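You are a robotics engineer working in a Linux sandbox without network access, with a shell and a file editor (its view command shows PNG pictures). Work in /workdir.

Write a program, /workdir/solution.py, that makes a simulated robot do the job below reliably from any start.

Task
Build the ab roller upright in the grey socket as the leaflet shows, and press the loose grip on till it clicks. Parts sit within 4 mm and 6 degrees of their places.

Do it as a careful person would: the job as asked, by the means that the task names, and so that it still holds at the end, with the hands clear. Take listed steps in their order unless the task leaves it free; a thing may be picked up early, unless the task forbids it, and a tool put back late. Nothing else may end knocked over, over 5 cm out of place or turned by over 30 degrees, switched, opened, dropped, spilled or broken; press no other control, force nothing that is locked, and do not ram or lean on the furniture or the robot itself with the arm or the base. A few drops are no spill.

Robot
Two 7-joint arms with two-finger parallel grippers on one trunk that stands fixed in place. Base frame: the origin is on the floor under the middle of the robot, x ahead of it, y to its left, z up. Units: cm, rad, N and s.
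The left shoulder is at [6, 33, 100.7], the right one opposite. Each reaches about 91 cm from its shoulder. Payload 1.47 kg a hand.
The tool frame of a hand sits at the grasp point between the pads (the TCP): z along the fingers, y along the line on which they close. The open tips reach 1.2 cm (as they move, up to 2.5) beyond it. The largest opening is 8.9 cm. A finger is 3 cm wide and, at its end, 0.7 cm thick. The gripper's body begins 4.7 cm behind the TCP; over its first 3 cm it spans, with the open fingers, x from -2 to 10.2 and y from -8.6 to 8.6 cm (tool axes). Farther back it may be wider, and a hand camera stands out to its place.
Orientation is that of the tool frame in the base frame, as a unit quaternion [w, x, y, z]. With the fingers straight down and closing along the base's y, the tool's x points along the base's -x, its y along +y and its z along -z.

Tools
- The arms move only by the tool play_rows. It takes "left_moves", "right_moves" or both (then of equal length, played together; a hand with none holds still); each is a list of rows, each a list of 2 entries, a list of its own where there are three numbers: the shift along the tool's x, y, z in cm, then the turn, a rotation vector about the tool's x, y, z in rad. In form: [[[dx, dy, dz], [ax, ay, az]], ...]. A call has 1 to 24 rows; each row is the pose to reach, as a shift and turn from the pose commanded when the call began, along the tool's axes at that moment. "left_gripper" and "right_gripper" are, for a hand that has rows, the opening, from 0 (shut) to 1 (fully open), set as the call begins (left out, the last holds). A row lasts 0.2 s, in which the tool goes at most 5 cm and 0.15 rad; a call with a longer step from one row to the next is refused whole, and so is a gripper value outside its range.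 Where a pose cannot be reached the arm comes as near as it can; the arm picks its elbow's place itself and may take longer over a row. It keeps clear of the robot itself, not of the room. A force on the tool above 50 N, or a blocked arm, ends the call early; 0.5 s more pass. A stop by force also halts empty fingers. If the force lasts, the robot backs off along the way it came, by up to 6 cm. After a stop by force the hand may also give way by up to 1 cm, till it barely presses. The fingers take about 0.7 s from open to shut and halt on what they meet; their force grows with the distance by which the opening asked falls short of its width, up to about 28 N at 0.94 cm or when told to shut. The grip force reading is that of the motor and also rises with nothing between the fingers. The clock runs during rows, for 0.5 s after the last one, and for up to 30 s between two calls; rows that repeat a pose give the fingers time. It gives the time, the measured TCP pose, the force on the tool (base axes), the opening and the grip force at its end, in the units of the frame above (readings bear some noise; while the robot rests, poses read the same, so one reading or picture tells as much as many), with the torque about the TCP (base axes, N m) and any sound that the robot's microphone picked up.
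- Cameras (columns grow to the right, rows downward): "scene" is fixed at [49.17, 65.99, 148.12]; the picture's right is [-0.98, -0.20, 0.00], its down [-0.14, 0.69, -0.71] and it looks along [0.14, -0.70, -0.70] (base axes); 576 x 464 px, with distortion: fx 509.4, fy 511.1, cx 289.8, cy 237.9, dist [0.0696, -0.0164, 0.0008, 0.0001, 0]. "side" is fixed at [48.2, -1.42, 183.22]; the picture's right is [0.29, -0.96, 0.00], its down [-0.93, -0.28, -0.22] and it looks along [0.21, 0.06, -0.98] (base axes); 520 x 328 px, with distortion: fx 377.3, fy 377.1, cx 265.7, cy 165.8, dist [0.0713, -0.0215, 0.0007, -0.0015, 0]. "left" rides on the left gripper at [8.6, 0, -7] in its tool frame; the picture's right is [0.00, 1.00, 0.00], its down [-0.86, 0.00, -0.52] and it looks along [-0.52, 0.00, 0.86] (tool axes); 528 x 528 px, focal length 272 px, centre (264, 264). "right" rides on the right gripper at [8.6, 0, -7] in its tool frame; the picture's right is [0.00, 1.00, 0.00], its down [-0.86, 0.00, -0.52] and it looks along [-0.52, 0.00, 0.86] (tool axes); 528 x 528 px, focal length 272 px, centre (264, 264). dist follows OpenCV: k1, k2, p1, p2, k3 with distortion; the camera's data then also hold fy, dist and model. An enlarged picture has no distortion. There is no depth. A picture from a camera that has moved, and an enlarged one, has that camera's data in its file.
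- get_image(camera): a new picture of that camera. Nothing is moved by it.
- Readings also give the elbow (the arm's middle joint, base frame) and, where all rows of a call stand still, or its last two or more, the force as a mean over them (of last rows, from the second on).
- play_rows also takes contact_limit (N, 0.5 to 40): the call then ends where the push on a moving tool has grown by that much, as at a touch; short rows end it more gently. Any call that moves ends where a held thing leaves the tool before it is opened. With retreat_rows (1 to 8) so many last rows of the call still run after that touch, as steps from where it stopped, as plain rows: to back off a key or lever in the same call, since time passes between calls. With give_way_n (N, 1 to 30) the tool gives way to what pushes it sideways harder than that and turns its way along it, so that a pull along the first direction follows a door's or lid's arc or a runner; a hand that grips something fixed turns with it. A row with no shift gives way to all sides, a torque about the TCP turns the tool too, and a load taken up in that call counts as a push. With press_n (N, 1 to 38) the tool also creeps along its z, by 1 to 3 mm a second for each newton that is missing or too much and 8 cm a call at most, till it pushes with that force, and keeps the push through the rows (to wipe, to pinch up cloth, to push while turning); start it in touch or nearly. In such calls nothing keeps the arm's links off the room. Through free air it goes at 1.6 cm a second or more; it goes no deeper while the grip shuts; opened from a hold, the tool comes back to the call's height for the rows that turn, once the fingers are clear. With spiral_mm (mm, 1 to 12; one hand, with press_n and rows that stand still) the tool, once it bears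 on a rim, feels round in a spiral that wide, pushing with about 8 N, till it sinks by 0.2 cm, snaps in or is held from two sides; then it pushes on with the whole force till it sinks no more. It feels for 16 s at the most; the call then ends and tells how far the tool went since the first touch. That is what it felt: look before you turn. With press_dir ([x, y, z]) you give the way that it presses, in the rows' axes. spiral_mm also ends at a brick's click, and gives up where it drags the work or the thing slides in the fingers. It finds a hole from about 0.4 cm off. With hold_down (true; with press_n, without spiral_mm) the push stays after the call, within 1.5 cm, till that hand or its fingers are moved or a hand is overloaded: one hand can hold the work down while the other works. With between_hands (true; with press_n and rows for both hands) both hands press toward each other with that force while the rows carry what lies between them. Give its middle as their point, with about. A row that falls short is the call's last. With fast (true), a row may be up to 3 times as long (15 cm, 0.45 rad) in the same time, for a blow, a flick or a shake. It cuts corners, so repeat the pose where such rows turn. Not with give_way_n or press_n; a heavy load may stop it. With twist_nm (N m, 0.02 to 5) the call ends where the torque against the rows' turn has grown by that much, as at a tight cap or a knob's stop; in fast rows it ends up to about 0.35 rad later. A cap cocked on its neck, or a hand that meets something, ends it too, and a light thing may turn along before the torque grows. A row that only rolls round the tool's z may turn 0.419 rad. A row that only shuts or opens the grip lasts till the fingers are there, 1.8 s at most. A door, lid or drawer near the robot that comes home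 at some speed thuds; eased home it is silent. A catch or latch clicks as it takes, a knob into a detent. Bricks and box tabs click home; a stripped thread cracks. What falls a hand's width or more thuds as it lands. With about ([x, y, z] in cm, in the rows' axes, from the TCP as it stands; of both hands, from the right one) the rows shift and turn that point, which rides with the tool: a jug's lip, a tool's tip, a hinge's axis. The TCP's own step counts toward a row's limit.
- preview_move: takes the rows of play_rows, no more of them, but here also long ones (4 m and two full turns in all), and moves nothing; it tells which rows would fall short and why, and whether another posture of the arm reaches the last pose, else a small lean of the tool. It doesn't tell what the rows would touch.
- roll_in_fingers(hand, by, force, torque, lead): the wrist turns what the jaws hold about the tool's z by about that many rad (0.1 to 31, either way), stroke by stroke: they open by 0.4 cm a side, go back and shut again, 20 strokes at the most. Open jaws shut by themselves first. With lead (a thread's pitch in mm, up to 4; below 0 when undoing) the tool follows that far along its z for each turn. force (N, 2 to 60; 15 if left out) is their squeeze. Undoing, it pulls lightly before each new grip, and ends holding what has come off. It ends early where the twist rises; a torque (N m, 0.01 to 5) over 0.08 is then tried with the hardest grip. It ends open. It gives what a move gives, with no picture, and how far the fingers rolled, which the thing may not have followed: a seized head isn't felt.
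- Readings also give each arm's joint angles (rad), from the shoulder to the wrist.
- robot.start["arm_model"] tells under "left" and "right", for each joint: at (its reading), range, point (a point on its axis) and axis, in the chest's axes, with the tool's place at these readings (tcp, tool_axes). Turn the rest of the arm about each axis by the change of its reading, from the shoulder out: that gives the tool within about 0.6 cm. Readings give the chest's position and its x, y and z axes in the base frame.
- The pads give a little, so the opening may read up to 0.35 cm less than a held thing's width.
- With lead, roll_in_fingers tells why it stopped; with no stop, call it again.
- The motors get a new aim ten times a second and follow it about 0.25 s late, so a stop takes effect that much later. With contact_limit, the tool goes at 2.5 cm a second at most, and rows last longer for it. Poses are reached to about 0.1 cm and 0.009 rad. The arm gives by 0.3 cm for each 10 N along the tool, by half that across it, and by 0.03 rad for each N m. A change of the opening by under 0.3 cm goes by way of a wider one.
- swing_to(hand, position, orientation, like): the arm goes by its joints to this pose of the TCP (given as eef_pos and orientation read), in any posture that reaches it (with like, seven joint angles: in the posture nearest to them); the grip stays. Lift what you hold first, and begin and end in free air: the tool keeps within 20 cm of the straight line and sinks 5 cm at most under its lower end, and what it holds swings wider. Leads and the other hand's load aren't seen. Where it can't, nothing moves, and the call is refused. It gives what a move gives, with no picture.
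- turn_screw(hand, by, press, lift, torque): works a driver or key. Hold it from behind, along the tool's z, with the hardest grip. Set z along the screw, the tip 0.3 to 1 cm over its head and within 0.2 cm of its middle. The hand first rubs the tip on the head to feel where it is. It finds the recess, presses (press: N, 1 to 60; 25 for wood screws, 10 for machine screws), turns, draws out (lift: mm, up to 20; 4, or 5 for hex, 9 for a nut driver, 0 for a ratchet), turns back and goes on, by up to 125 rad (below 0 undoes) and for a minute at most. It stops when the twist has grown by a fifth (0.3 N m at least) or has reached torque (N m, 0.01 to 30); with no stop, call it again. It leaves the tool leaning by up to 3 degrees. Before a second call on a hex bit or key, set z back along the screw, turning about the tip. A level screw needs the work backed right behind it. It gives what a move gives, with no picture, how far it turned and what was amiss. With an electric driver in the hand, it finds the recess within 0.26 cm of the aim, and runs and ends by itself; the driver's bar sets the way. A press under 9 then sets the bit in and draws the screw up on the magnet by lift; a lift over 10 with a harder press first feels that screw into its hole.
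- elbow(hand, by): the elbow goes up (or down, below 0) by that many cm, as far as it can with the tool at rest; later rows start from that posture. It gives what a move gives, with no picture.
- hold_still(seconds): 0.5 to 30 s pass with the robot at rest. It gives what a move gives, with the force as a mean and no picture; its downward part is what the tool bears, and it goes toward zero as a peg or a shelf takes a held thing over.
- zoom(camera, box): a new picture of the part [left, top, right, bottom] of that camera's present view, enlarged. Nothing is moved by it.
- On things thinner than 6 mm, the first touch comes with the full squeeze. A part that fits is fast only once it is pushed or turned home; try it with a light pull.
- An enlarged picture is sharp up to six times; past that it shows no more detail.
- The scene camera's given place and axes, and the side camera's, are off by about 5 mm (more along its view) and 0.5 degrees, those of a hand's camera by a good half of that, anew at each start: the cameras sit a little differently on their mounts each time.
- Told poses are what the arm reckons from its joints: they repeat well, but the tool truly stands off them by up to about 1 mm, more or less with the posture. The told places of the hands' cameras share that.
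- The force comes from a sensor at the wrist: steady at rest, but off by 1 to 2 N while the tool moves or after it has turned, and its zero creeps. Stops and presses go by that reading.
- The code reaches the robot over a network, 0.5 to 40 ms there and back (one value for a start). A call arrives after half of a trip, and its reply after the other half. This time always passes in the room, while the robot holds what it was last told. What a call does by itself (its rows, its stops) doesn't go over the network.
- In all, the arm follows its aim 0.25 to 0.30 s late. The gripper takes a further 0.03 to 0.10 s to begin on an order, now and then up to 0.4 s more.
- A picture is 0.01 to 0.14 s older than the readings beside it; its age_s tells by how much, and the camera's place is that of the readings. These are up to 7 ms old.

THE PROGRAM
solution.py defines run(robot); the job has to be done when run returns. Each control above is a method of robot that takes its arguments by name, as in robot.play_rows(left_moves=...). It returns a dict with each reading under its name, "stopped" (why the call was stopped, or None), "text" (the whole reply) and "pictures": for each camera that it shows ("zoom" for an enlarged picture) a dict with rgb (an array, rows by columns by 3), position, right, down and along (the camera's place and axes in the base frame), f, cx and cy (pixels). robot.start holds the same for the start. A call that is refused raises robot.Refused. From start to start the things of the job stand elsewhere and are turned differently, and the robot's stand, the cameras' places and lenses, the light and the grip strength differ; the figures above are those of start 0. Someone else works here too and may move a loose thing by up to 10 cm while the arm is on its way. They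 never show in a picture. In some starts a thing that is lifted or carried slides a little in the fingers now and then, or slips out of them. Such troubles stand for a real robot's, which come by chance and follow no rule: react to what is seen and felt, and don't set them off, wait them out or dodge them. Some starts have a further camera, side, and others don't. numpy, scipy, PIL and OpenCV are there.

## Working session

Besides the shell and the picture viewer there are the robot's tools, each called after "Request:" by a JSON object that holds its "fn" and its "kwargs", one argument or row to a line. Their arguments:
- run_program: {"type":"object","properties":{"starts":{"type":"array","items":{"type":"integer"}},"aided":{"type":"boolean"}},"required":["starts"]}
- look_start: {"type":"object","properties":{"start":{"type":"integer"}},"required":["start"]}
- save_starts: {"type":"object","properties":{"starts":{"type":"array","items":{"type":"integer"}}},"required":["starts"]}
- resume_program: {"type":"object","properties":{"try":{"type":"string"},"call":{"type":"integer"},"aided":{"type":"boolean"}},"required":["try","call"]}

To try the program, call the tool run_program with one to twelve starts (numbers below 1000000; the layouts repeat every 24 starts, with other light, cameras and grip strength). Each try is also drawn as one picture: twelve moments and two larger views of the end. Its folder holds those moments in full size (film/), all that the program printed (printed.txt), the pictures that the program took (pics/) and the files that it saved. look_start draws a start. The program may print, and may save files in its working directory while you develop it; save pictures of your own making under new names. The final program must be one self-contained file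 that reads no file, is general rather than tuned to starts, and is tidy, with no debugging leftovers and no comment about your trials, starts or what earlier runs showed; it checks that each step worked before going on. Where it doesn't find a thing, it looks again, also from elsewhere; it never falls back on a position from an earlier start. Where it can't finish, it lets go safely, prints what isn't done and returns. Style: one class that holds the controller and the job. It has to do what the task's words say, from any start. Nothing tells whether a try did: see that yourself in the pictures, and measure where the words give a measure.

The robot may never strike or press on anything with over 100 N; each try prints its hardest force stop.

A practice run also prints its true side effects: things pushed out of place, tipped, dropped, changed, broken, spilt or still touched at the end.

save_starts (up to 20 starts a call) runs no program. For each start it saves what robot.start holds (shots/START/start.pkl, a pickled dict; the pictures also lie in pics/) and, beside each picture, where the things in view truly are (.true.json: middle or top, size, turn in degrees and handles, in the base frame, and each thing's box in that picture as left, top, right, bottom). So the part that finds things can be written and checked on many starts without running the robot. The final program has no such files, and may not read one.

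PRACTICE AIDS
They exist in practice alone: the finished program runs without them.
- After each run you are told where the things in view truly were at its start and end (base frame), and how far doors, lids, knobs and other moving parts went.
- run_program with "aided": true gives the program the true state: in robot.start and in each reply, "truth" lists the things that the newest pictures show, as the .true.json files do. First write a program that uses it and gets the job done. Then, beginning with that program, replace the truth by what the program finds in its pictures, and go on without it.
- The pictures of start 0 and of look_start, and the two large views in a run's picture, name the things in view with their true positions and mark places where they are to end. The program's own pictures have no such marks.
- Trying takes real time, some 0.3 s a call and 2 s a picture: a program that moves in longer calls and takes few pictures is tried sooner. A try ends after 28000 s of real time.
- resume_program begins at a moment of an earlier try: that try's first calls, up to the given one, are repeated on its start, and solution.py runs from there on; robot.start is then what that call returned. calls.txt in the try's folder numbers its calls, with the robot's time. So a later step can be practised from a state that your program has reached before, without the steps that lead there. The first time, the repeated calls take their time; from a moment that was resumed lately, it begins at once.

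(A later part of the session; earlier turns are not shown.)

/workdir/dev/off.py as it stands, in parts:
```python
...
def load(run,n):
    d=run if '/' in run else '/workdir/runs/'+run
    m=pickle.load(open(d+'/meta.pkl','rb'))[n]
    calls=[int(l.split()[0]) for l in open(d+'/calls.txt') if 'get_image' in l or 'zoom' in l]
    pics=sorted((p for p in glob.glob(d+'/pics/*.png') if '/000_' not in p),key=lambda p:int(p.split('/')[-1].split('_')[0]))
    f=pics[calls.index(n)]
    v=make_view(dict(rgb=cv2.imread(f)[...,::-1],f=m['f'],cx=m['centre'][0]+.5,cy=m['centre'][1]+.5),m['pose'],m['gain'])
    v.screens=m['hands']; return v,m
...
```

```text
                                                                                                                                                                                                                                                                                                                                                                                                                                                                                                                                                                                                                                                                                                                                                                                                                                                                                                                                                                                                                                                                                                                                                                                                                                                                                                                                                                                                                                                                                                                                                                                                                                                                                                                                                                                                               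                                                                                                                                                                                                                                                                                                                                                                                                                                                                                                                                                                                                                                                                                                                                                                                 end

start 86: the program ran to its end; ended at 431 s after 313 calls; force stops 0; side effects: none; picture: runs/032_start86/film.png
truly, at the start (base frame, cm): roller axle middle [57.1, 12.3, 77.5], turned -14.0 degrees; spacer ring middle [57.2, -10.6, 74.5], turned -32.0 degrees; roller wheel middle [74.9, 23.0, 75.5], turned -176.0 degrees; roller wheel middle [73.3, -25.4, 75.5], turned -60.0 degrees; spacer ring middle [57.1, -21.1, 74.5], turned -73.0 degrees; roller grip middle [67.8, -46.5, 79.2], turned -98.0 degrees; axle rest middle [57.6, 14.3, 75.7], turned -104.0 degrees
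truly, at the end (base frame, cm): roller axle middle [71.0, -6.0, 88.5], turned -27.0 degrees; spacer ring middle [71.0, -6.0, 86.5], turned -33.0 degrees; roller wheel middle [71.0, -6.0, 91.5], turned -161.0 degrees; roller wheel middle [71.0, -6.0, 88.5], turned -17.0 degrees; spacer ring middle [71.0, -6.0, 93.5], turned -62.0 degrees; roller grip middle [71.0, -6.0, 99.3], turned -58.0 degrees; axle rest middle [57.6, 14.3, 75.7], turned -104.0 degrees
                                                                                                                                                                                                                                                                                                                                                                                                                                                                                                                                                                                                                                                                                                                                                                                                                                                                                                                                                                                                                                                                                                                                                                                                                                                                                                                                                                                                                                                                                                                                                                                                                                                                                                                                                                                                                                                                                                                                                                                                                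                                                                                                                                                                                                                                                                                                                                                                                                                                                                                                                                                                                end

start 87: the program ran to its end; ended at 451 s after 318 calls; force stops 0; side effects: none; picture: runs/032_start87/film.png
truly, at the start (base frame, cm): roller axle middle [54.9, 19.4, 77.5], turned -1.0 degrees; spacer ring middle [53.2, -22.1, 74.5], turned -48.0 degrees; roller wheel middle [73.5, 13.3, 75.5], turned -173.0 degrees; roller wheel middle [74.2, -24.0, 75.5], turned -45.0 degrees; spacer ring middle [53.3, -31.5, 74.5], turned -38.0 degrees; roller grip middle [68.2, -40.7, 79.2], turned -55.0 degrees; axle rest middle [55.0, 21.4, 75.7], turned -91.0 degrees
truly, at the end (base frame, cm): roller axle middle [71.0, -6.0, 88.5], turned -26.0 degrees; spacer ring middle [71.0, -6.0, 86.5], turned -37.0 degrees; roller wheel middle [71.0, -6.0, 91.5], turned -163.0 degrees; roller wheel middle [71.0, -6.0, 88.5], turned -18.0 degrees; spacer ring middle [71.0, -6.0, 93.5], turned -16.0 degrees; roller grip middle [71.0, -6.0, 99.3], turned -24.0 degrees; axle rest middle [54.9, 21.4, 75.7], turned -91.0 degrees
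                                                                                                                                                                                                                                                                                                                                                                                                                                                                                                                                                                                                                                                                                                                                                                                                                                                                                                                                                                                                                                                                                                                                                                                                                                                                                                                                                                                                                                                                                                                                                                                                                                                                                                                                                                                                                                                                                                                                                                                                                                                                                                                                                                                                                                                                                                                                                                                                                                                                                                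                                                                                                end

start 88: the program ran to its end; ended at 471 s after 337 calls; force stops 0; side effects: none; picture: runs/032_start88/film.png
truly, at the start (base frame, cm): roller axle middle [55.4, 14.9, 77.5], turned 5.0 degrees; spacer ring middle [55.1, -14.5, 74.5], turned -24.0 degrees; roller wheel middle [72.0, 15.2, 75.5], turned -169.0 degrees; roller wheel middle [77.5, -25.1, 75.5], turned -19.0 degrees; spacer ring middle [61.7, -19.6, 74.5], turned -5.0 degrees; roller grip middle [55.7, -39.2, 79.2], turned -101.0 degrees; axle rest middle [55.3, 17.0, 75.7], turned -85.0 degrees
truly, at the end (base frame, cm): roller axle middle [71.0, -6.0, 88.5], turned -20.0 degrees; spacer ring middle [71.0, -6.0, 93.5], turned -2.0 degrees; roller wheel middle [71.0, -6.0, 91.5], turned -162.0 degrees; roller wheel middle [71.0, -6.0, 88.5], turned -18.0 degrees; spacer ring middle [71.0, -6.0, 86.5], turned 7.0 degrees; roller grip middle [71.0, -6.0, 99.3], turned -71.0 degrees; axle rest middle [55.3, 17.0, 75.7], turned -85.0 degrees
                                                                                                                                                                                                                                                                                                                                                                                                                                                                                                                                                                                                                                                                                                                                                                                                                                                                                                                                                                                                                                                                                                                                                                                                                                                                                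                                                                                                                                                                                                                                                                                                                                                                                                                                                                                                                                                                                                                                                                                                                                                                                                                                                                                                                                                                                                                                                                                                                                                                                                                                                                                                                end

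start 89: the program ran to its end; ended at 478 s after 324 calls; force stops 0; side effects: none; picture: runs/032_start89/film.png
truly, at the start (base frame, cm): roller axle middle [57.3, 17.9, 77.5], turned 5.0 degrees; spacer ring middle [55.9, -23.1, 74.5], turned -34.0 degrees; roller wheel middle [73.2, 22.6, 75.5], turned -159.0 degrees; roller wheel middle [76.4, -30.0, 75.5], turned -29.0 degrees; spacer ring middle [53.0, -32.3, 74.5], turned -45.0 degrees; roller grip middle [60.4, -38.3, 79.2], turned -120.0 degrees; axle rest middle [57.2, 19.9, 75.7], turned -85.0 degrees
truly, at the end (base frame, cm): roller axle middle [71.0, -6.0, 88.5], turned -27.0 degrees; spacer ring middle [71.0, -5.9, 86.5], turned -23.0 degrees; roller wheel middle [71.1, -5.9, 91.5], turned -161.0 degrees; roller wheel middle [71.0, -6.0, 88.5], turned -18.0 degrees; spacer ring middle [71.0, -5.9, 93.5], turned -24.0 degrees; roller grip middle [71.0, -6.0, 99.3], turned -93.0 degrees; axle rest middle [57.2, 19.9, 75.7], turned -85.0 degrees
                                                                                                                                                                                                                                                                                                                                                                                                                                                                                                                                                                                                                                                                                                                                                                                                                                                                                                                                                                                                                                                                                                                                                                                                                                                                                                                                                                                 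                                                                                                                                                                                                                                                                                                                                                                                                                                                                                                                                                                                                                                                                                                                                                                                                                                                                                                                                                                                                                                                                                                                                                                                                               end

start 90: the program ran to its end; ended at 423 s after 305 calls; force stops 0; side effects: none; picture: runs/032_start90/film.png
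truly, at the start (base frame, cm): roller axle middle [56.4, 22.3, 77.5], turned -9.0 degrees; spacer ring middle [53.5, -22.0, 74.5], turned -52.0 degrees; roller wheel middle [76.7, 25.6, 75.5], turned -163.0 degrees; roller wheel middle [73.7, -27.1, 75.5], turned -22.0 degrees; spacer ring middle [56.2, -29.8, 74.5], turned -40.0 degrees; roller grip middle [69.2, -44.7, 79.2], turned -116.0 degrees
truly, at the end (base frame, cm): roller axle middle [71.0, -6.0, 88.5], turned -27.0 degrees; spacer ring middle [71.0, -6.0, 86.5], turned -42.0 degrees; roller wheel middle [71.0, -6.0, 91.5], turned -162.0 degrees; roller wheel middle [71.0, -6.0, 88.5], turned -18.0 degrees; spacer ring middle [71.0, -6.0, 93.5], turned -21.0 degrees; roller grip middle [71.0, -6.0, 99.3], turned -83.0 degrees; axle rest middle [56.7, 24.3, 75.7], turned -99.0 degrees
                                                                                                                                                                                                                                                                                                                                                                                                                                                                                                                                                                                                                                                                                                                                                                                                                                                                                                                                                                                                                                                                                                                                                                                                                                                                                                                                                                                                                                                                                                                                                                                       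                                                                                                                                                                                                                                                                                                                                                                                                                                                                                                                                                                                                                                                                                                                                                                                                                                                                                                                                                                                                         end

start 91: the program ran to its end; ended at 545 s after 378 calls; force stops 0; side effects: none; picture: runs/032_start91/film.png
truly, at the start (base frame, cm): roller axle middle [55.5, 22.7, 77.5], turned -3.0 degrees; spacer ring middle [59.3, -20.3, 74.5], turned -25.0 degrees; roller wheel middle [71.2, 16.1, 75.5], turned -171.0 degrees; roller wheel middle [76.0, -22.0, 75.5], turned -29.0 degrees; spacer ring middle [59.7, -28.4, 74.5], turned -67.0 degrees; roller grip middle [57.9, -38.8, 79.2], turned -55.0 degrees; axle rest middle [55.7, 24.8, 75.7], turned -93.0 degrees
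truly, at the end (base frame, cm): roller axle middle [71.0, -6.0, 88.5], turned -25.0 degrees; spacer ring middle [71.0, -5.9, 86.5], turned -14.0 degrees; roller wheel middle [71.0, -6.0, 91.5], turned -161.0 degrees; roller wheel middle [71.0, -5.9, 88.5], turned -16.0 degrees; spacer ring middle [71.0, -5.9, 93.5], turned -48.0 degrees; roller grip middle [71.0, -6.0, 99.3], turned -53.0 degrees; axle rest middle [55.6, 24.8, 75.7], turned -93.0 degrees
                                                                                                                                                                                                                                                                                                                                                                                                                                                                                                                                                                                                                                                                                                                                                                                                                                                                                                                                                                                                                                                                                                                                                                                                                                                                                                                                                                                                                                                                                                                                                                                                                                                                                                                                                                                                                                                                                                                                                                                                                 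                                                                                                                                                                                                                                                                                                                                                                                                                                                                                                                                                                               end

start 92: the program ran to its end; ended at 427 s after 303 calls; force stops 0; side effects: none; picture: runs/032_start92/film.png
truly, at the start (base frame, cm): roller axle middle [55.7, 16.4, 77.5], turned 13.0 degrees; spacer ring middle [52.9, -9.8, 74.5], turned -65.0 degrees; roller wheel middle [73.5, 10.1, 75.5], turned -174.0 degrees; roller wheel middle [71.7, -23.4, 75.5], turned -12.0 degrees; spacer ring middle [54.2, -25.5, 74.5], turned -59.0 degrees; roller grip middle [74.3, -40.4, 79.2], turned -85.0 degrees; axle rest middle [55.3, 18.4, 75.7], turned -77.0 degrees
truly, at the end (base frame, cm): roller axle middle [71.0, -6.0, 88.5], turned -26.0 degrees; spacer ring middle [71.1, -6.0, 86.5], turned -69.0 degrees; roller wheel middle [71.1, -6.0, 88.5], turned -161.0 degrees; roller wheel middle [71.1, -6.0, 91.5], turned 53.0 degrees; spacer ring middle [71.0, -6.0, 93.5], turned -46.0 degrees; roller grip middle [71.0, -6.0, 99.3], turned -57.0 degrees; axle rest middle [55.3, 18.4, 75.7], turned -77.0 degrees
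                                                                                                                                                                                                                                                                                                                                                                                                                                                                                                                                                                                                                                                                                                                                                                                                                                                                                                                                                                                                                                                                                                                                                                                                                                                                                                                                                                                                                                                                                                                                                                                                                                                                                                                                                                                                                                                                                                                                                                                                                                                                                                                                                                                                                                                                                                                                                                                                                                                                                                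                                                                                                end

start 93: the program ran to its end; ended at 449 s after 312 calls; force stops 0; side effects: none; picture: runs/032_start93/film.png
truly, at the start (base frame, cm): roller axle middle [55.2, 12.8, 77.5], turned 9.0 degrees; spacer ring middle [59.6, -18.3, 74.5], turned -46.0 degrees; roller wheel middle [75.5, 24.1, 75.5], turned -119.0 degrees; roller wheel middle [75.7, -23.3, 75.5], turned -27.0 degrees; spacer ring middle [60.0, -28.9, 74.5], turned -7.0 degrees; roller grip middle [58.2, -42.1, 79.2], turned -117.0 degrees; axle rest middle [54.9, 14.8, 75.7], turned -81.0 degrees
truly, at the end (base frame, cm): roller axle middle [71.0, -6.0, 88.5], turned -25.0 degrees; spacer ring middle [71.0, -6.0, 86.5], turned -51.0 degrees; roller wheel middle [71.0, -6.0, 91.5], turned -162.0 degrees; roller wheel middle [71.0, -6.0, 88.5], turned -18.0 degrees; spacer ring middle [71.0, -6.0, 93.5], turned 11.0 degrees; roller grip middle [71.0, -6.0, 99.3], turned -84.0 degrees; axle rest middle [54.9, 14.8, 75.7], turned -81.0 degrees
                                                                                                                                                                                                                                                                                                                                                                                                                                                                                                                                                                                                                                                                                                                                                                                                                                                                                                                                                                                                                                                                                                                                                                                                                                                                              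                                                                                                                                                                                                                                                                                                                                                                                                                                                                                                                                                                                                                                                                                                                                                                                                                                                                                                                                                                                                                                                                                                                                                                                                                                                                                                                  end
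```

```bash
cd /workdir; python dev/sum.py 032
```

```text
032_start82 | Done
      max|j3,j5,j7| [0.4 0.9 1.3] unwinds 3 [('1.5', '[1]'), ('1.0', '[1, 1]')]
032_start83 | Done
      max|j3,j5,j7| [0.4 0.9 1.2] unwinds 4 [('-0.5', '[-1]'), ('-0.5', '[-1, 0]')]
032_start84 | #192 wheel slid [-0.2  0.   0.6] tilt 1 in lower | Done
      max|j3,j5,j7| [0.4 0.8 0.9] unwinds 4 [('0.5', '[1]'), ('-1.5', '[1, -2]')]
032_start85 | Done
      max|j3,j5,j7| [0.4 0.8 1.2] unwinds 3 [('-0.0', '[0]'), ('-0.0', '[0, 0]')]
032_start86 | #80 axle thread STOP in row 10 (left) | Done
      max|j3,j5,j7| [0.3 0.9 1.2] unwinds 4 [('0.5', '[1]'), ('0.5', '[1, 0]')]
032_start87 | T:wheel is no longer where it was. | Done
      max|j3,j5,j7| [0.3 0.8 1. ] unwinds 4 [('0.0', '[0]'), ('-0.5', '[0, -1]')]
032_start88 | #75 axle thread STOP in row 11 (left) | T:wheel is not in the fingers. | T:ring is no longer where it was. | Done
      max|j3,j5,j7| [0.3 0.8 0.9] unwinds 4 [('0.0', '[0]'), ('-0.5', '[0, 0]')]
032_start89 | #77 axle thread STOP in row 10 (left) | #153 wheel SLIP at [77.27, -22.96, 82.06] | Done
      max|j3,j5,j7| [0.4 0.8 0.9] unwinds 4 [('-0.0', '[0]'), ('0.5', '[0, 1]')]
032_start90 | Done
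      max|j3,j5,j7| [0.4 0.9 1.3] unwinds 3 [('0.0', '[0]'), ('-0.0', '[0, 0]')]
032_start91 | #228 ring slid [-0.4 -0.   0. ] tilt 2 in swing<travel<raise_by_socket | T:grip is not in the fingers. | !! makeshift right cost 5.9 lean 2.40 out [-0.54 -0.42  0.73] at [ 81.6 -17.   75.8] | Done
      max|j3,j5,j7| [0.6 1.2 1.7] unwinds 3 [('0.5', '[0]'), ('-0.0', '[0, -1]')]
032_start92 | Done
      max|j3,j5,j7| [0.6 0.9 1.3] unwinds 4 [('0.5', '[1]'), ('-1.0', '[1, -1]')]
032_start93 | T:ring is no longer where it was. | Done
      max|j3,j5,j7| [0.4 0.9 0.9] unwinds 5 [('0.0', '[0]'), ('-0.0', '[0, 0]')]
```

```bash
cd /workdir; ls shots/3 shots/3/pics; python -B - <<'E'
import json,glob,pickle,numpy as np,cv2
print(open(glob.glob('shots/3/pics/*scene*.true.json')[0]).read()[:900])
tiles=[]
for i in range(24):
    s=pickle.load(open(f'shots/{i}/start.pkl','rb')); p=s['pictures']['scene']
    R=np.array([p['right'],p['down'],p['along']]); 
    u,v=np.meshgrid(np.linspace(0,1,320),np.linspace(0,1,240))
    P=np.stack([89+(1-v)*24, 22-u*52, 74+(1-v)*30],-1)
    q=(P-p['position'])@R.T
    tiles.append(cv2.remap(p['rgb'][...,::-1],(p['cx']+p['f']*q[...,0]/q[...,2]).astype('f4'),(p['cy']+p['f']*q[...,1]/q[...,2]).astype('f4'),cv2.INTER_CUBIC))
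cv2.imwrite('/tmp/leaf.jpg',np.vstack([np.hstack(tiles[i:i+6]) for i in range(0,24,6)]))
E
```

```text
shots/3:
pics
start.pkl

shots/3/pics:
000_left.json
000_left.png
000_left.true.json
000_right.json
000_right.png
000_right.true.json
000_scene.json
000_scene.png
000_scene.true.json
000_side.json
000_side.png
000_side.true.json
{"time_s": 0.0, "things": [{"name": "roller axle", "centre": [56.2, 15.1, 77.5], "size": [4.2, 4.2, 26.1], "yaw": 6.0, "tilt": 90, "foot_top_z": [75.3, 79.7], "box": [232, 295, 305, 425]}, {"name": "spacer ring", "centre": [53.8, -22.3, 74.5], "size": [3.8, 3.8, 1.0], "yaw": -73.0, "tilt": 0, "foot_top_z": [74.0, 75.0], "box": [355, 234, 374, 249]}, {"name": "roller wheel", "centre": [73.1, 20.7, 75.5], "size": [16.0, 16.0, 3.0], "yaw": -127.0, "tilt": 0, "foot_top_z": [74.0, 77.0], "box": [116, 309, 218, 393]}, {"name": "roller wheel", "centre": [73.7, -26.6, 75.5], "size": [16.0, 16.0, 3.0], "yaw": -25.0, "tilt": 0, "foot_top_z": [74.0, 77.0], "box": [255, 183, 309, 229]}, {"name": "spacer ring", "centre": [54.2, -30.0, 74.5], "size": [3.8, 3.8, 1.0], "yaw": -34.0, "tilt": 0, "foot_top_z": [74.0, 75.0], "box": [366, 215, 383, 229]}, {"name": "roller grip", "centre": [54.7, -42.6, 79.2]
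```

View /tmp/leaf.jpg

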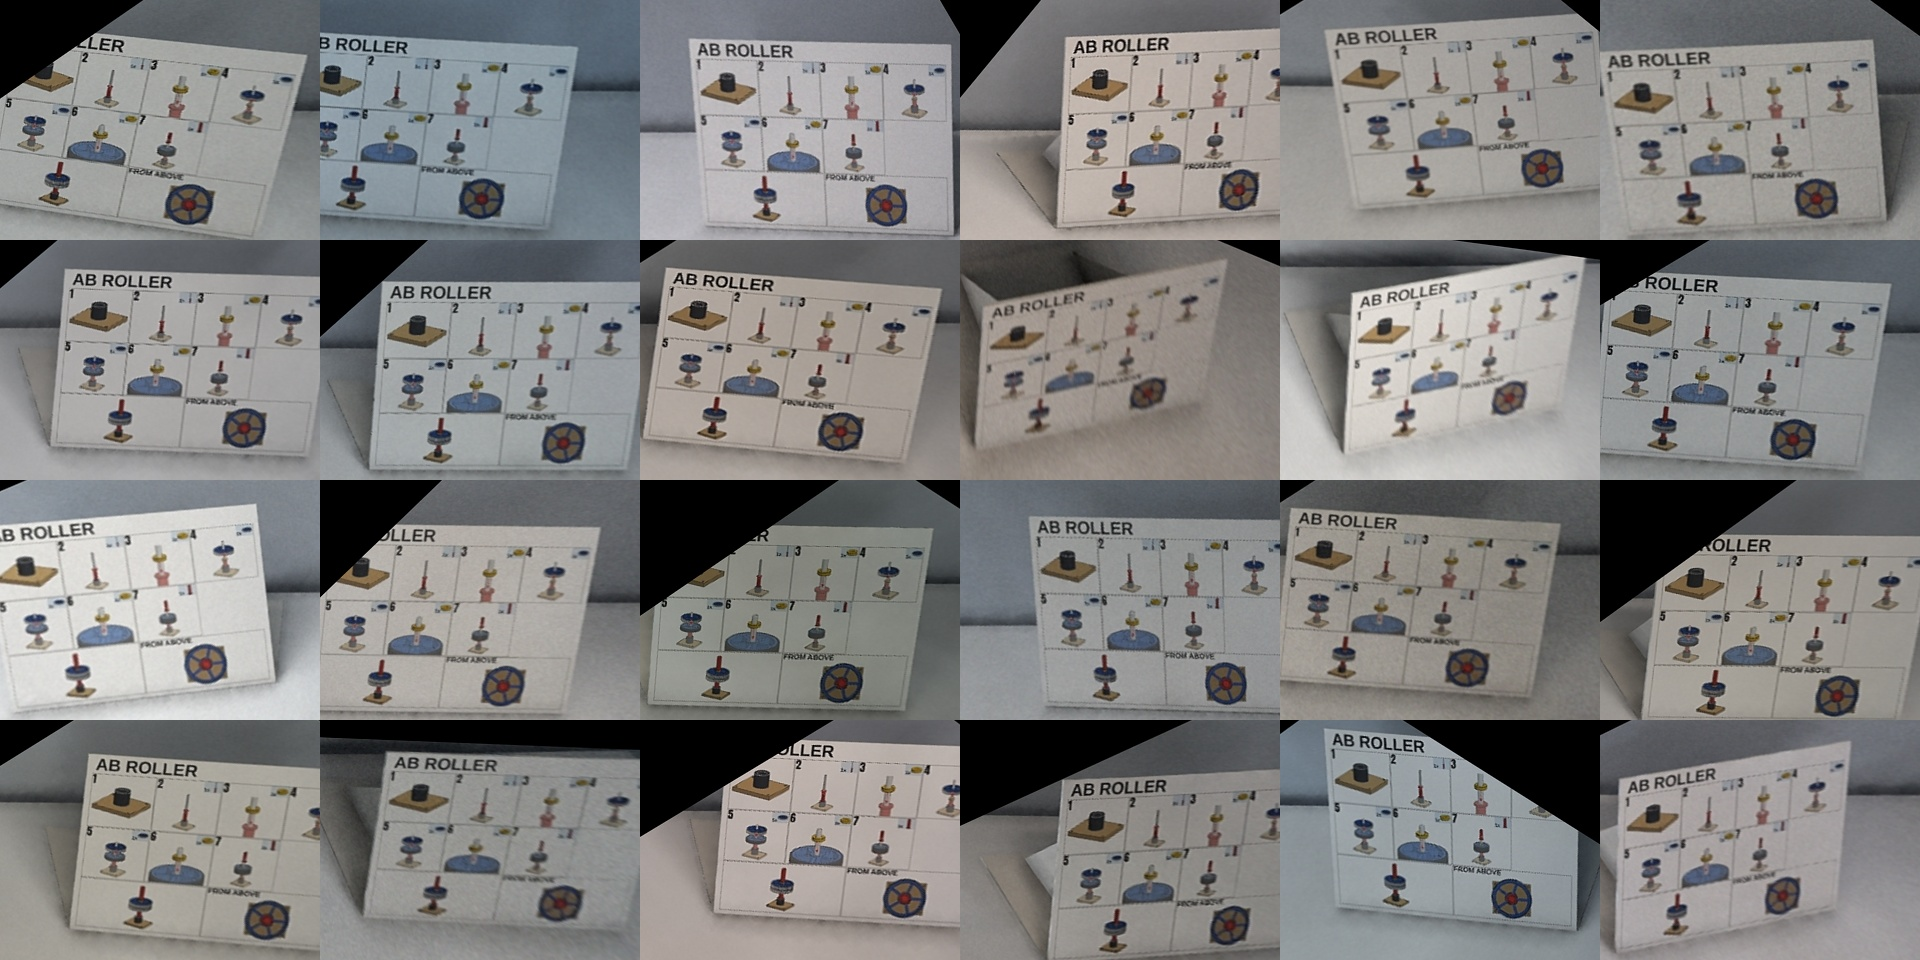

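Request:
{"fn": "run_program", "kwargs": {
  "starts": [94,95,96,97,98,99,100,101,102,103,104,105],
  "aided": true
}}

```text
start 94: the program ran to its end; ended at 658 s after 473 calls; force stops 0; side effects: none; picture: runs/033_start94/film.png
truly, at the start (base frame, cm): roller axle middle [53.1, 13.7, 77.5], turned 2.0 degrees; spacer ring middle [52.6, -13.5, 74.5], turned -52.0 degrees; roller wheel middle [69.8, 11.4, 75.5], turned 178.0 degrees; roller wheel middle [74.1, -21.9, 75.5], turned -50.0 degrees; spacer ring middle [55.8, -21.3, 74.5], turned -25.0 degrees; roller grip middle [70.0, -38.1, 79.2], turned -109.0 degrees; axle rest middle [53.0, 15.7, 75.7], turned -88.0 degrees
truly, at the end (base frame, cm): roller axle middle [71.0, -6.0, 88.5], turned -26.0 degrees; spacer ring middle [71.0, -6.0, 86.5], turned -54.0 degrees; roller wheel middle [71.0, -5.9, 91.5], turned -161.0 degrees; roller wheel middle [71.0, -5.9, 88.5], turned -19.0 degrees; spacer ring middle [71.1, -5.9, 93.5], turned -19.0 degrees; roller grip middle [71.0, -6.0, 99.3], turned 67.0 degrees; axle rest middle [53.0, 15.7, 75.7], turned -87.0 degrees
                                                                                                                                                                                                                                                                                                                                                                                                                                                                                                                                                                                                                                                                                                                                                                                                                                                                                                                                                                                                                                                                                                                                                                                                                                                   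                                                                                                                                                                                                                                                                                                                                                                                                                                                                                                                                                                                                                                                                                                                                                                                                                                                                                                                                                                                                                                                                                                                                                                                                                                                                                                                                             end

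start 95: the program ran to its end; ended at 652 s after 478 calls; force stops 0; side effects: roller grip on the floor; picture: runs/033_start95/film.png
truly, at the start (base frame, cm): roller axle middle [59.1, 13.5, 77.5], turned 9.0 degrees; spacer ring middle [57.0, -19.7, 74.5], turned -30.0 degrees; roller wheel middle [76.9, 25.4, 75.5], turned -143.0 degrees; roller wheel middle [77.9, -31.9, 75.5], turned -66.0 degrees; spacer ring middle [61.9, -29.7, 74.5], turned -43.0 degrees; roller grip middle [54.5, -37.5, 79.2], turned -93.0 degrees; axle rest middle [58.8, 15.6, 75.7], turned -81.0 degrees
truly, at the end (base frame, cm): roller axle middle [71.0, -6.0, 88.5], turned -22.0 degrees; spacer ring middle [71.0, -5.9, 86.5], turned -22.0 degrees; roller wheel middle [71.0, -6.0, 91.5], turned -162.0 degrees; roller wheel middle [71.0, -6.0, 88.5], turned -18.0 degrees; spacer ring middle [71.0, -5.9, 93.5], turned -1.0 degrees; roller grip middle [112.7, 4.8, 1.8], turned -118.0 degrees; axle rest middle [58.8, 15.6, 75.7], turned -81.0 degrees
                                                                                                                                                                                                                                                                                                                                                                                                                                                                                                                                                                                                                                                                                                                                                                                                                                                                                                                                                                                                                                                                                                                                                                                                                                                                                                                                                               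                                                                                                                                                                                                                                                                                                                                                                                                                                                                                                                                                                                                                                                                                                                                                                                                                                                                                                                                                                                                                                                                                                                                                                                                                                 end

start 96: the program ran to its end; ended at 423 s after 295 calls; force stops 0; side effects: none; picture: runs/033_start96/film.png
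truly, at the start (base frame, cm): roller axle middle [55.4, 19.6, 77.5], turned 2.0 degrees; spacer ring middle [56.7, -18.0, 74.5], turned -51.0 degrees; roller wheel middle [73.7, 14.3, 75.5], turned -157.0 degrees; roller wheel middle [75.7, -24.6, 75.5], turned -41.0 degrees; spacer ring middle [54.3, -25.4, 74.5], turned -73.0 degrees; roller grip middle [54.2, -41.6, 79.2], turned -93.0 degrees; axle rest middle [55.4, 21.6, 75.7], turned -88.0 degrees
truly, at the end (base frame, cm): roller axle middle [71.0, -6.0, 88.5], turned -25.0 degrees; spacer ring middle [71.0, -6.0, 86.5], turned -42.0 degrees; roller wheel middle [71.0, -6.0, 91.5], turned -162.0 degrees; roller wheel middle [71.1, -6.0, 88.5], turned -18.0 degrees; spacer ring middle [71.0, -6.0, 93.5], turned -58.0 degrees; roller grip middle [71.0, -6.0, 99.3], turned -59.0 degrees; axle rest middle [55.3, 21.6, 75.7], turned -88.0 degrees
                                                                                                                                                                                                                                                                                                                                                                                                                                                                                                                                                                                                                                                                                                                                                                                                                                                                                                                                                                                                                                                                                                                                                                                                                                                                                                                                                                                                                                                                                                                              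                                                                                                                                                                                                                                                                                                                                                                                                                                                                                                                                                                                                                                                                                                                                                                                                                                                                                                                                                                                                                                                                  end

start 97: the program ran to its end; ended at 523 s after 391 calls; force stops 0; side effects: none; picture: runs/033_start97/film.png
truly, at the start (base frame, cm): roller axle middle [54.4, 20.5, 77.5], turned -13.0 degrees; spacer ring middle [62.2, -10.2, 74.5], turned -34.0 degrees; roller wheel middle [75.3, 25.6, 75.5], turned -161.0 degrees; roller wheel middle [72.9, -27.5, 75.5], turned -5.0 degrees; spacer ring middle [57.5, -30.2, 74.5], turned -62.0 degrees; roller grip middle [54.2, -42.6, 79.2], turned -71.0 degrees; axle rest middle [54.9, 22.4, 75.7], turned -103.0 degrees
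truly, at the end (base frame, cm): roller axle middle [71.0, -6.0, 88.5], turned -23.0 degrees; spacer ring middle [71.0, -6.0, 86.5], turned -73.0 degrees; roller wheel middle [71.0, -6.0, 91.5], turned -163.0 degrees; roller wheel middle [71.0, -6.0, 88.5], turned -18.0 degrees; spacer ring middle [71.0, -6.0, 93.5], turned -51.0 degrees; roller grip middle [71.0, -6.0, 99.3], turned -41.0 degrees; axle rest middle [54.9, 22.5, 75.7], turned -103.0 degrees
                                                                                                                                                                                                                                                                                                                                                                                                                                                                                                                                                                                                                                                                                                                                                                                                                                                                                                                                                                                                                                                                                                                                                                                                                                                                                                                                                                                                                                                                                                                                                                                                                                                                                                                                                                                                                                                                                                                                                                                                                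                                                                                                                                                                                                                                                                                                                                                                                                                                                                                                                                                                                end

start 98: the program ran to its end; ended at 487 s after 344 calls; force stops 0; side effects: none; picture: runs/033_start98/film.png
truly, at the start (base frame, cm): roller axle middle [57.6, 25.0, 77.5], turned -10.0 degrees; spacer ring middle [61.7, -9.2, 74.5], turned -94.0 degrees; roller wheel middle [75.3, 24.3, 75.5], turned -148.0 degrees; roller wheel middle [75.9, -32.9, 75.5], turned -11.0 degrees; spacer ring middle [61.0, -19.7, 74.5], turned -9.0 degrees; roller grip middle [62.3, -40.4, 79.2], turned -87.0 degrees; axle rest middle [58.0, 27.0, 75.7], turned -100.0 degrees
truly, at the end (base frame, cm): roller axle middle [71.0, -6.0, 88.5], turned -27.0 degrees; spacer ring middle [71.0, -6.0, 86.5], turned -95.0 degrees; roller wheel middle [71.0, -6.0, 91.5], turned -163.0 degrees; roller wheel middle [71.0, -6.0, 88.5], turned 53.0 degrees; spacer ring middle [71.0, -6.0, 93.5], turned 3.0 degrees; roller grip middle [71.0, -6.0, 99.3], turned 10.0 degrees; axle rest middle [57.9, 27.0, 75.7], turned -100.0 degrees
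                                                                                                                                                                                                                                                                                                                                                                                                                                                                                                                                                                                                                                                                                                                                                                                                                                                                                                                                                                                                                                                                                                                                                                                                                                                                                                                                                                                                                                                                                                                                                                                                                                                                                                                                                                                                                                                                                                                                                                                                                                                                                                                                                                                                                                                                                                                                                                                                                                                                                                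                                                                                                end

start 99: the program ran to its end; ended at 460 s after 323 calls; force stops 0; side effects: none; picture: runs/033_start99/film.png
truly, at the start (base frame, cm): roller axle middle [56.2, 15.1, 77.5], turned 6.0 degrees; spacer ring middle [53.8, -22.3, 74.5], turned -73.0 degrees; roller wheel middle [73.1, 20.7, 75.5], turned -127.0 degrees; roller wheel middle [73.7, -26.6, 75.5], turned -25.0 degrees; spacer ring middle [54.2, -30.0, 74.5], turned -34.0 degrees; roller grip middle [54.7, -42.6, 79.2], turned -63.0 degrees; axle rest middle [56.0, 17.1, 75.7], turned -84.0 degrees
truly, at the end (base frame, cm): roller axle middle [71.0, -6.0, 88.5], turned -27.0 degrees; spacer ring middle [71.0, -6.1, 86.5], turned -58.0 degrees; roller wheel middle [71.0, -6.1, 91.5], turned -163.0 degrees; roller wheel middle [71.0, -6.0, 88.5], turned -17.0 degrees; spacer ring middle [71.0, -6.0, 93.5], turned -20.0 degrees; roller grip middle [71.0, -6.0, 99.3], turned -24.0 degrees; axle rest middle [56.0, 17.1, 75.7], turned -84.0 degrees
                                                                                                                                                                                                                                                                                                                                                                                                                                                                                                                                                                                                                                                                                                                                                                                                                                                                                                                                                                                                                                                                                                                                                                                                                                                                             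                                                                                                                                                                                                                                                                                                                                                                                                                                                                                                                                                                                                                                                                                                                                                                                                                                                                                                                                                                                                                                                                                                                                                                                                                                                                                                                   end

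start 100: the program ran to its end; ended at 443 s after 323 calls; force stops 0; side effects: none; picture: runs/033_start100/film.png
truly, at the start (base frame, cm): roller axle middle [54.9, 13.3, 77.5], turned 8.0 degrees; spacer ring middle [54.2, -21.5, 74.5], turned -53.0 degrees; roller wheel middle [74.6, 17.1, 75.5], turned -114.0 degrees; roller wheel middle [75.9, -26.4, 75.5], turned -23.0 degrees; spacer ring middle [54.7, -30.8, 74.5], turned -42.0 degrees; roller grip middle [58.0, -37.9, 79.2], turned -84.0 degrees; axle rest middle [54.7, 15.3, 75.7], turned -82.0 degrees
truly, at the end (base frame, cm): roller axle middle [71.0, -6.0, 88.5], turned -27.0 degrees; spacer ring middle [71.0, -6.0, 86.5], turned -47.0 degrees; roller wheel middle [71.1, -6.0, 91.5], turned -89.0 degrees; roller wheel middle [71.0, -5.9, 88.5], turned -18.0 degrees; spacer ring middle [71.0, -6.0, 93.5], turned -23.0 degrees; roller grip middle [71.0, -6.0, 99.3], turned -56.0 degrees; axle rest middle [54.6, 15.3, 75.7], turned -82.0 degrees
                                                                                                                                                                                                                                                                                                                                                                                                                                                                                                                                                                                                                                                                                                                                                                                                                                                                                                                                                                                                                                                                                                                                                                                                                                                                                                                                                                                 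                                                                                                                                                                                                                                                                                                                                                                                                                                                                                                                                                                                                                                                                                                                                                                                                                                                                                                                                                                                                                                                                                                                                                                                                               end

start 101: the program ran to its end; ended at 531 s after 377 calls; force stops 0; side effects: none; picture: runs/033_start101/film.png
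truly, at the start (base frame, cm): roller axle middle [57.7, 9.9, 77.5], turned -4.0 degrees; spacer ring middle [54.4, -15.7, 74.5], turned -36.0 degrees; roller wheel middle [76.3, 25.3, 75.5], turned -142.0 degrees; roller wheel middle [77.3, -27.3, 75.5], turned -38.0 degrees; spacer ring middle [61.4, -23.0, 74.5], turned -56.0 degrees; roller grip middle [62.6, -45.7, 79.2], turned -90.0 degrees; axle rest middle [57.9, 12.0, 75.7], turned -94.0 degrees
truly, at the end (base frame, cm): roller axle middle [71.0, -6.0, 88.5], turned -23.0 degrees; spacer ring middle [71.0, -6.0, 86.5], turned -34.0 degrees; roller wheel middle [71.0, -6.1, 91.5], turned -163.0 degrees; roller wheel middle [71.0, -6.0, 88.5], turned 52.0 degrees; spacer ring middle [71.0, -6.0, 93.5], turned -70.0 degrees; roller grip middle [71.0, -6.0, 99.3], turned -132.0 degrees; axle rest middle [57.9, 12.0, 75.7], turned -94.0 degrees
                                                                                                                                                                                                                                                                                                                                                                                                                                                                                                                                                                                                                                                                                                                                                                                                                                                                                                                                                                                                                                                                                                                                                                                                                                                                                                                                                                                                                                                                                                                              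                                                                                                                                                                                                                                                                                                                                                                                                                                                                                                                                                                                                                                                                                                                                                                                                                                                                                                                                                                                                                                                                  end

start 102: the program ran to its end; ended at 428 s after 306 calls; force stops 0; side effects: none; picture: runs/033_start102/film.png
truly, at the start (base frame, cm): roller axle middle [56.7, 14.0, 77.5], turned -21.0 degrees; spacer ring middle [55.9, -23.6, 74.5], turned -92.0 degrees; roller wheel middle [76.9, 22.5, 75.5], turned -162.0 degrees; roller wheel middle [77.6, -33.9, 75.5], turned -20.0 degrees; spacer ring middle [61.1, -32.1, 74.5], turned -37.0 degrees; roller grip middle [52.9, -43.2, 79.2], turned -115.0 degrees; axle rest middle [57.5, 15.9, 75.7], turned -111.0 degrees
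truly, at the end (base frame, cm): roller axle middle [71.0, -6.0, 88.5], turned -26.0 degrees; spacer ring middle [71.0, -6.0, 86.5], turned -82.0 degrees; roller wheel middle [71.1, -6.0, 91.5], turned -161.0 degrees; roller wheel middle [71.0, -6.0, 88.5], turned -17.0 degrees; spacer ring middle [71.0, -6.0, 93.5], turned -15.0 degrees; roller grip middle [71.0, -6.0, 99.3], turned -81.0 degrees; axle rest middle [57.4, 15.9, 75.7], turned -111.0 degrees
                                                                                                                                                                                                                                                                                                                                                                                                                                                                                                                                                                                                                                                                                                                                                                                                                                                                                                                                                                                                                                                                                                                                                                                                                                                                                                                                                                                                                                                                                                                                                                                                                                                                                                                                                                                                                                                                                                                                                                                                                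                                                                                                                                                                                                                                                                                                                                                                                                                                                                                                                                                                                end

start 103: the program ran to its end; ended at 423 s after 301 calls; force stops 0; side effects: none; picture: runs/033_start103/film.png
truly, at the start (base frame, cm): roller axle middle [55.0, 20.2, 77.5], turned 9.0 degrees; spacer ring middle [58.3, -22.7, 74.5], turned -29.0 degrees; roller wheel middle [73.0, 18.7, 75.5], turned -163.0 degrees; roller wheel middle [76.6, -32.7, 75.5], turned -17.0 degrees; spacer ring middle [53.8, -32.8, 74.5], turned -51.0 degrees; roller grip middle [68.9, -46.5, 79.2], turned -88.0 degrees; axle rest middle [54.8, 22.2, 75.7], turned -81.0 degrees
truly, at the end (base frame, cm): roller axle middle [71.0, -6.0, 88.5], turned -26.0 degrees; spacer ring middle [71.1, -6.0, 86.5], turned -19.0 degrees; roller wheel middle [71.0, -6.0, 88.5], turned -161.0 degrees; roller wheel middle [71.0, -6.0, 91.5], turned -18.0 degrees; spacer ring middle [71.0, -6.0, 93.5], turned -29.0 degrees; roller grip middle [71.0, -6.0, 99.3], turned -52.0 degrees; axle rest middle [54.7, 22.2, 75.7], turned -81.0 degrees
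                                                                                                                                                                                                                                                                                                                                                                                                                                                                                                                                                                                                                                                                                                                                                                                                                                                                                                                                                                                                                                                                                                                                                                                                                                                                                                                                                                                                                                                                                                                                                                                                                                                                                                                                                                                                                                                                                                                                                                                                                                                                                                                                                                                                                                                                                                                                                                                                                                                                                                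                                                                                                end

start 104: the program ran to its end; ended at 452 s after 310 calls; force stops 0; side effects: none; picture: runs/033_start104/film.png
truly, at the start (base frame, cm): roller axle middle [55.9, 11.1, 77.5], turned 10.0 degrees; spacer ring middle [61.0, -21.8, 74.5], turned -24.0 degrees; roller wheel middle [74.8, 20.1, 75.5], turned -123.0 degrees; roller wheel middle [76.1, -27.1, 75.5], turned -28.0 degrees; spacer ring middle [59.6, -31.4, 74.5], turned -72.0 degrees; roller grip middle [53.8, -42.2, 79.2], turned -104.0 degrees; axle rest middle [55.6, 13.1, 75.7], turned -80.0 degrees
truly, at the end (base frame, cm): roller axle middle [71.0, -6.0, 88.5], turned -25.0 degrees; spacer ring middle [71.0, -6.0, 86.5], turned -14.0 degrees; roller wheel middle [71.0, -6.0, 88.5], turned -162.0 degrees; roller wheel middle [71.0, -6.0, 91.5], turned -18.0 degrees; spacer ring middle [71.0, -6.0, 93.5], turned -50.0 degrees; roller grip middle [71.0, -6.0, 99.3], turned -71.0 degrees; axle rest middle [55.6, 13.1, 75.7], turned -80.0 degrees
                                                                                                                                                                                                                                                                                                                                                                                                                                                                                                                                                                                                                                                                                                                                                                                                                                                                                                                                                                                                                                                                                                                                                                                                                                                                         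                                                                                                                                                                                                                                                                                                                                                                                                                                                                                                                                                                                                                                                                                                                                                                                                                                                                                                                                                                                                                                                                                                                                                                                                                                                                                                                       end

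start 105: the program ran to its end; ended at 482 s after 345 calls; force stops 0; side effects: none; picture: runs/033_start105/film.png
truly, at the start (base frame, cm): roller axle middle [54.8, 15.7, 77.5], turned 6.0 degrees; spacer ring middle [53.9, -12.4, 74.5], turned -62.0 degrees; roller wheel middle [76.0, 19.0, 75.5], turned -153.0 degrees; roller wheel middle [74.5, -23.7, 75.5], turned -64.0 degrees; spacer ring middle [52.5, -25.2, 74.5], turned -40.0 degrees; roller grip middle [63.9, -44.4, 79.2], turned -62.0 degrees; axle rest middle [54.6, 17.7, 75.7], turned -84.0 degrees
truly, at the end (base frame, cm): roller axle middle [71.0, -6.0, 88.5], turned -26.0 degrees; spacer ring middle [71.0, -6.0, 86.5], turned -56.0 degrees; roller wheel middle [71.0, -6.0, 91.5], turned -163.0 degrees; roller wheel middle [71.1, -6.0, 88.5], turned -18.0 degrees; spacer ring middle [71.0, -6.0, 93.5], turned -26.0 degrees; roller grip middle [71.0, -6.0, 99.3], turned -26.0 degrees; axle rest middle [54.6, 17.7, 75.7], turned -84.0 degrees
                                                                                                                                                                                                                                                                                                                                                                                                                                                                                                                                                                                                                                                                                                                                                                                                                                                                                                                                                                                                                                                                                                                                                                                                                                                                                                                                                                                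                                                                                                                                                                                                                                                                                                                                                                                                                                                                                                                                                                                                                                                                                                                                                                                                                                                                                                                                                                                                                                                                                                                                                                                                                end
```

```bash
cd /workdir; python dev/sum.py 033 | grep -v "max|"
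```

```text
033_start94 | #198 wheel slid [0.  0.  0.6] tilt 2 in lower | #288 grip thread STOP in row 5 (right) | #290 grip thread STOP in row 8 (right) | #308 grip slid [-0.1  0.1 -0.5] tilt 12 in thread | #322 grip SLIP at [70.22, -6.85, 112.43] | #323 grip slid [ 2.1  0.1 -0.3] tilt 92 in thread | T:grip is not in the fingers. | !! makeshift right cost 1.9 lean -1.60 out [0. 0. 1.] at [68.9 -8.6 94.4] | #367 grip put_down STOP in row 4 (right) | #402 grip SLIP at [61.01, -41.4, 81.99] | Done
033_start95 | #75 axle thread STOP in row 10 (left) | #274 grip SLIP at [68.2, -22.81, 86.15] | !! makeshift right cost 2.2 lean -1.60 out [0. 0. 1.] at [ 68.9 -21.4  75.7] | #312 grip put_down STOP in row 23 (right) | #354 grip SLIP at [62.57, -24.69, 108.25] | Trouble: no loose grip is to be seen where a hand can take it. | Trouble: no loose grip is to be seen where a hand can take it. | Not done: grip not built in.
033_start96 | Done
033_start97 | T:ring is no longer where it was. | T:ring is not in the fingers. | #252 wheel SLIP at [70.84, 23.95, 82.16] | Done
033_start98 | T:wheel is no longer where it was. | #179 wheel slid [-0.1  0.1  0.4] tilt 3 in travel<bring | #281 grip SLIP at [68.16, -22.85, 86.21] | Done
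033_start99 | #260 grip SLIP at [64.97, -42.49, 86.23] | Done
033_start100 | #73 axle thread STOP in row 10 (left) | !! sits not wheel [ 0.09 -0.02  0.  ] slant 1.5 spin 3.5 sup 0.84 [3] | Done
033_start101 | #151 wheel SLIP at [80.3, -29.28, 107.34] | #180 wheel slid [-0.1  0.   0.4] tilt 4 in thread | #243 ring SLIP at [71.71, -23.24, 101.22] | #308 grip SLIP at [68.29, -22.67, 86.29] | Done
033_start102 | Done
033_start103 | Done
033_start104 | T:wheel is no longer where it was. | Done
033_start105 | T:wheel is not in the fingers. | T:wheel is not in the fingers. | Done
```

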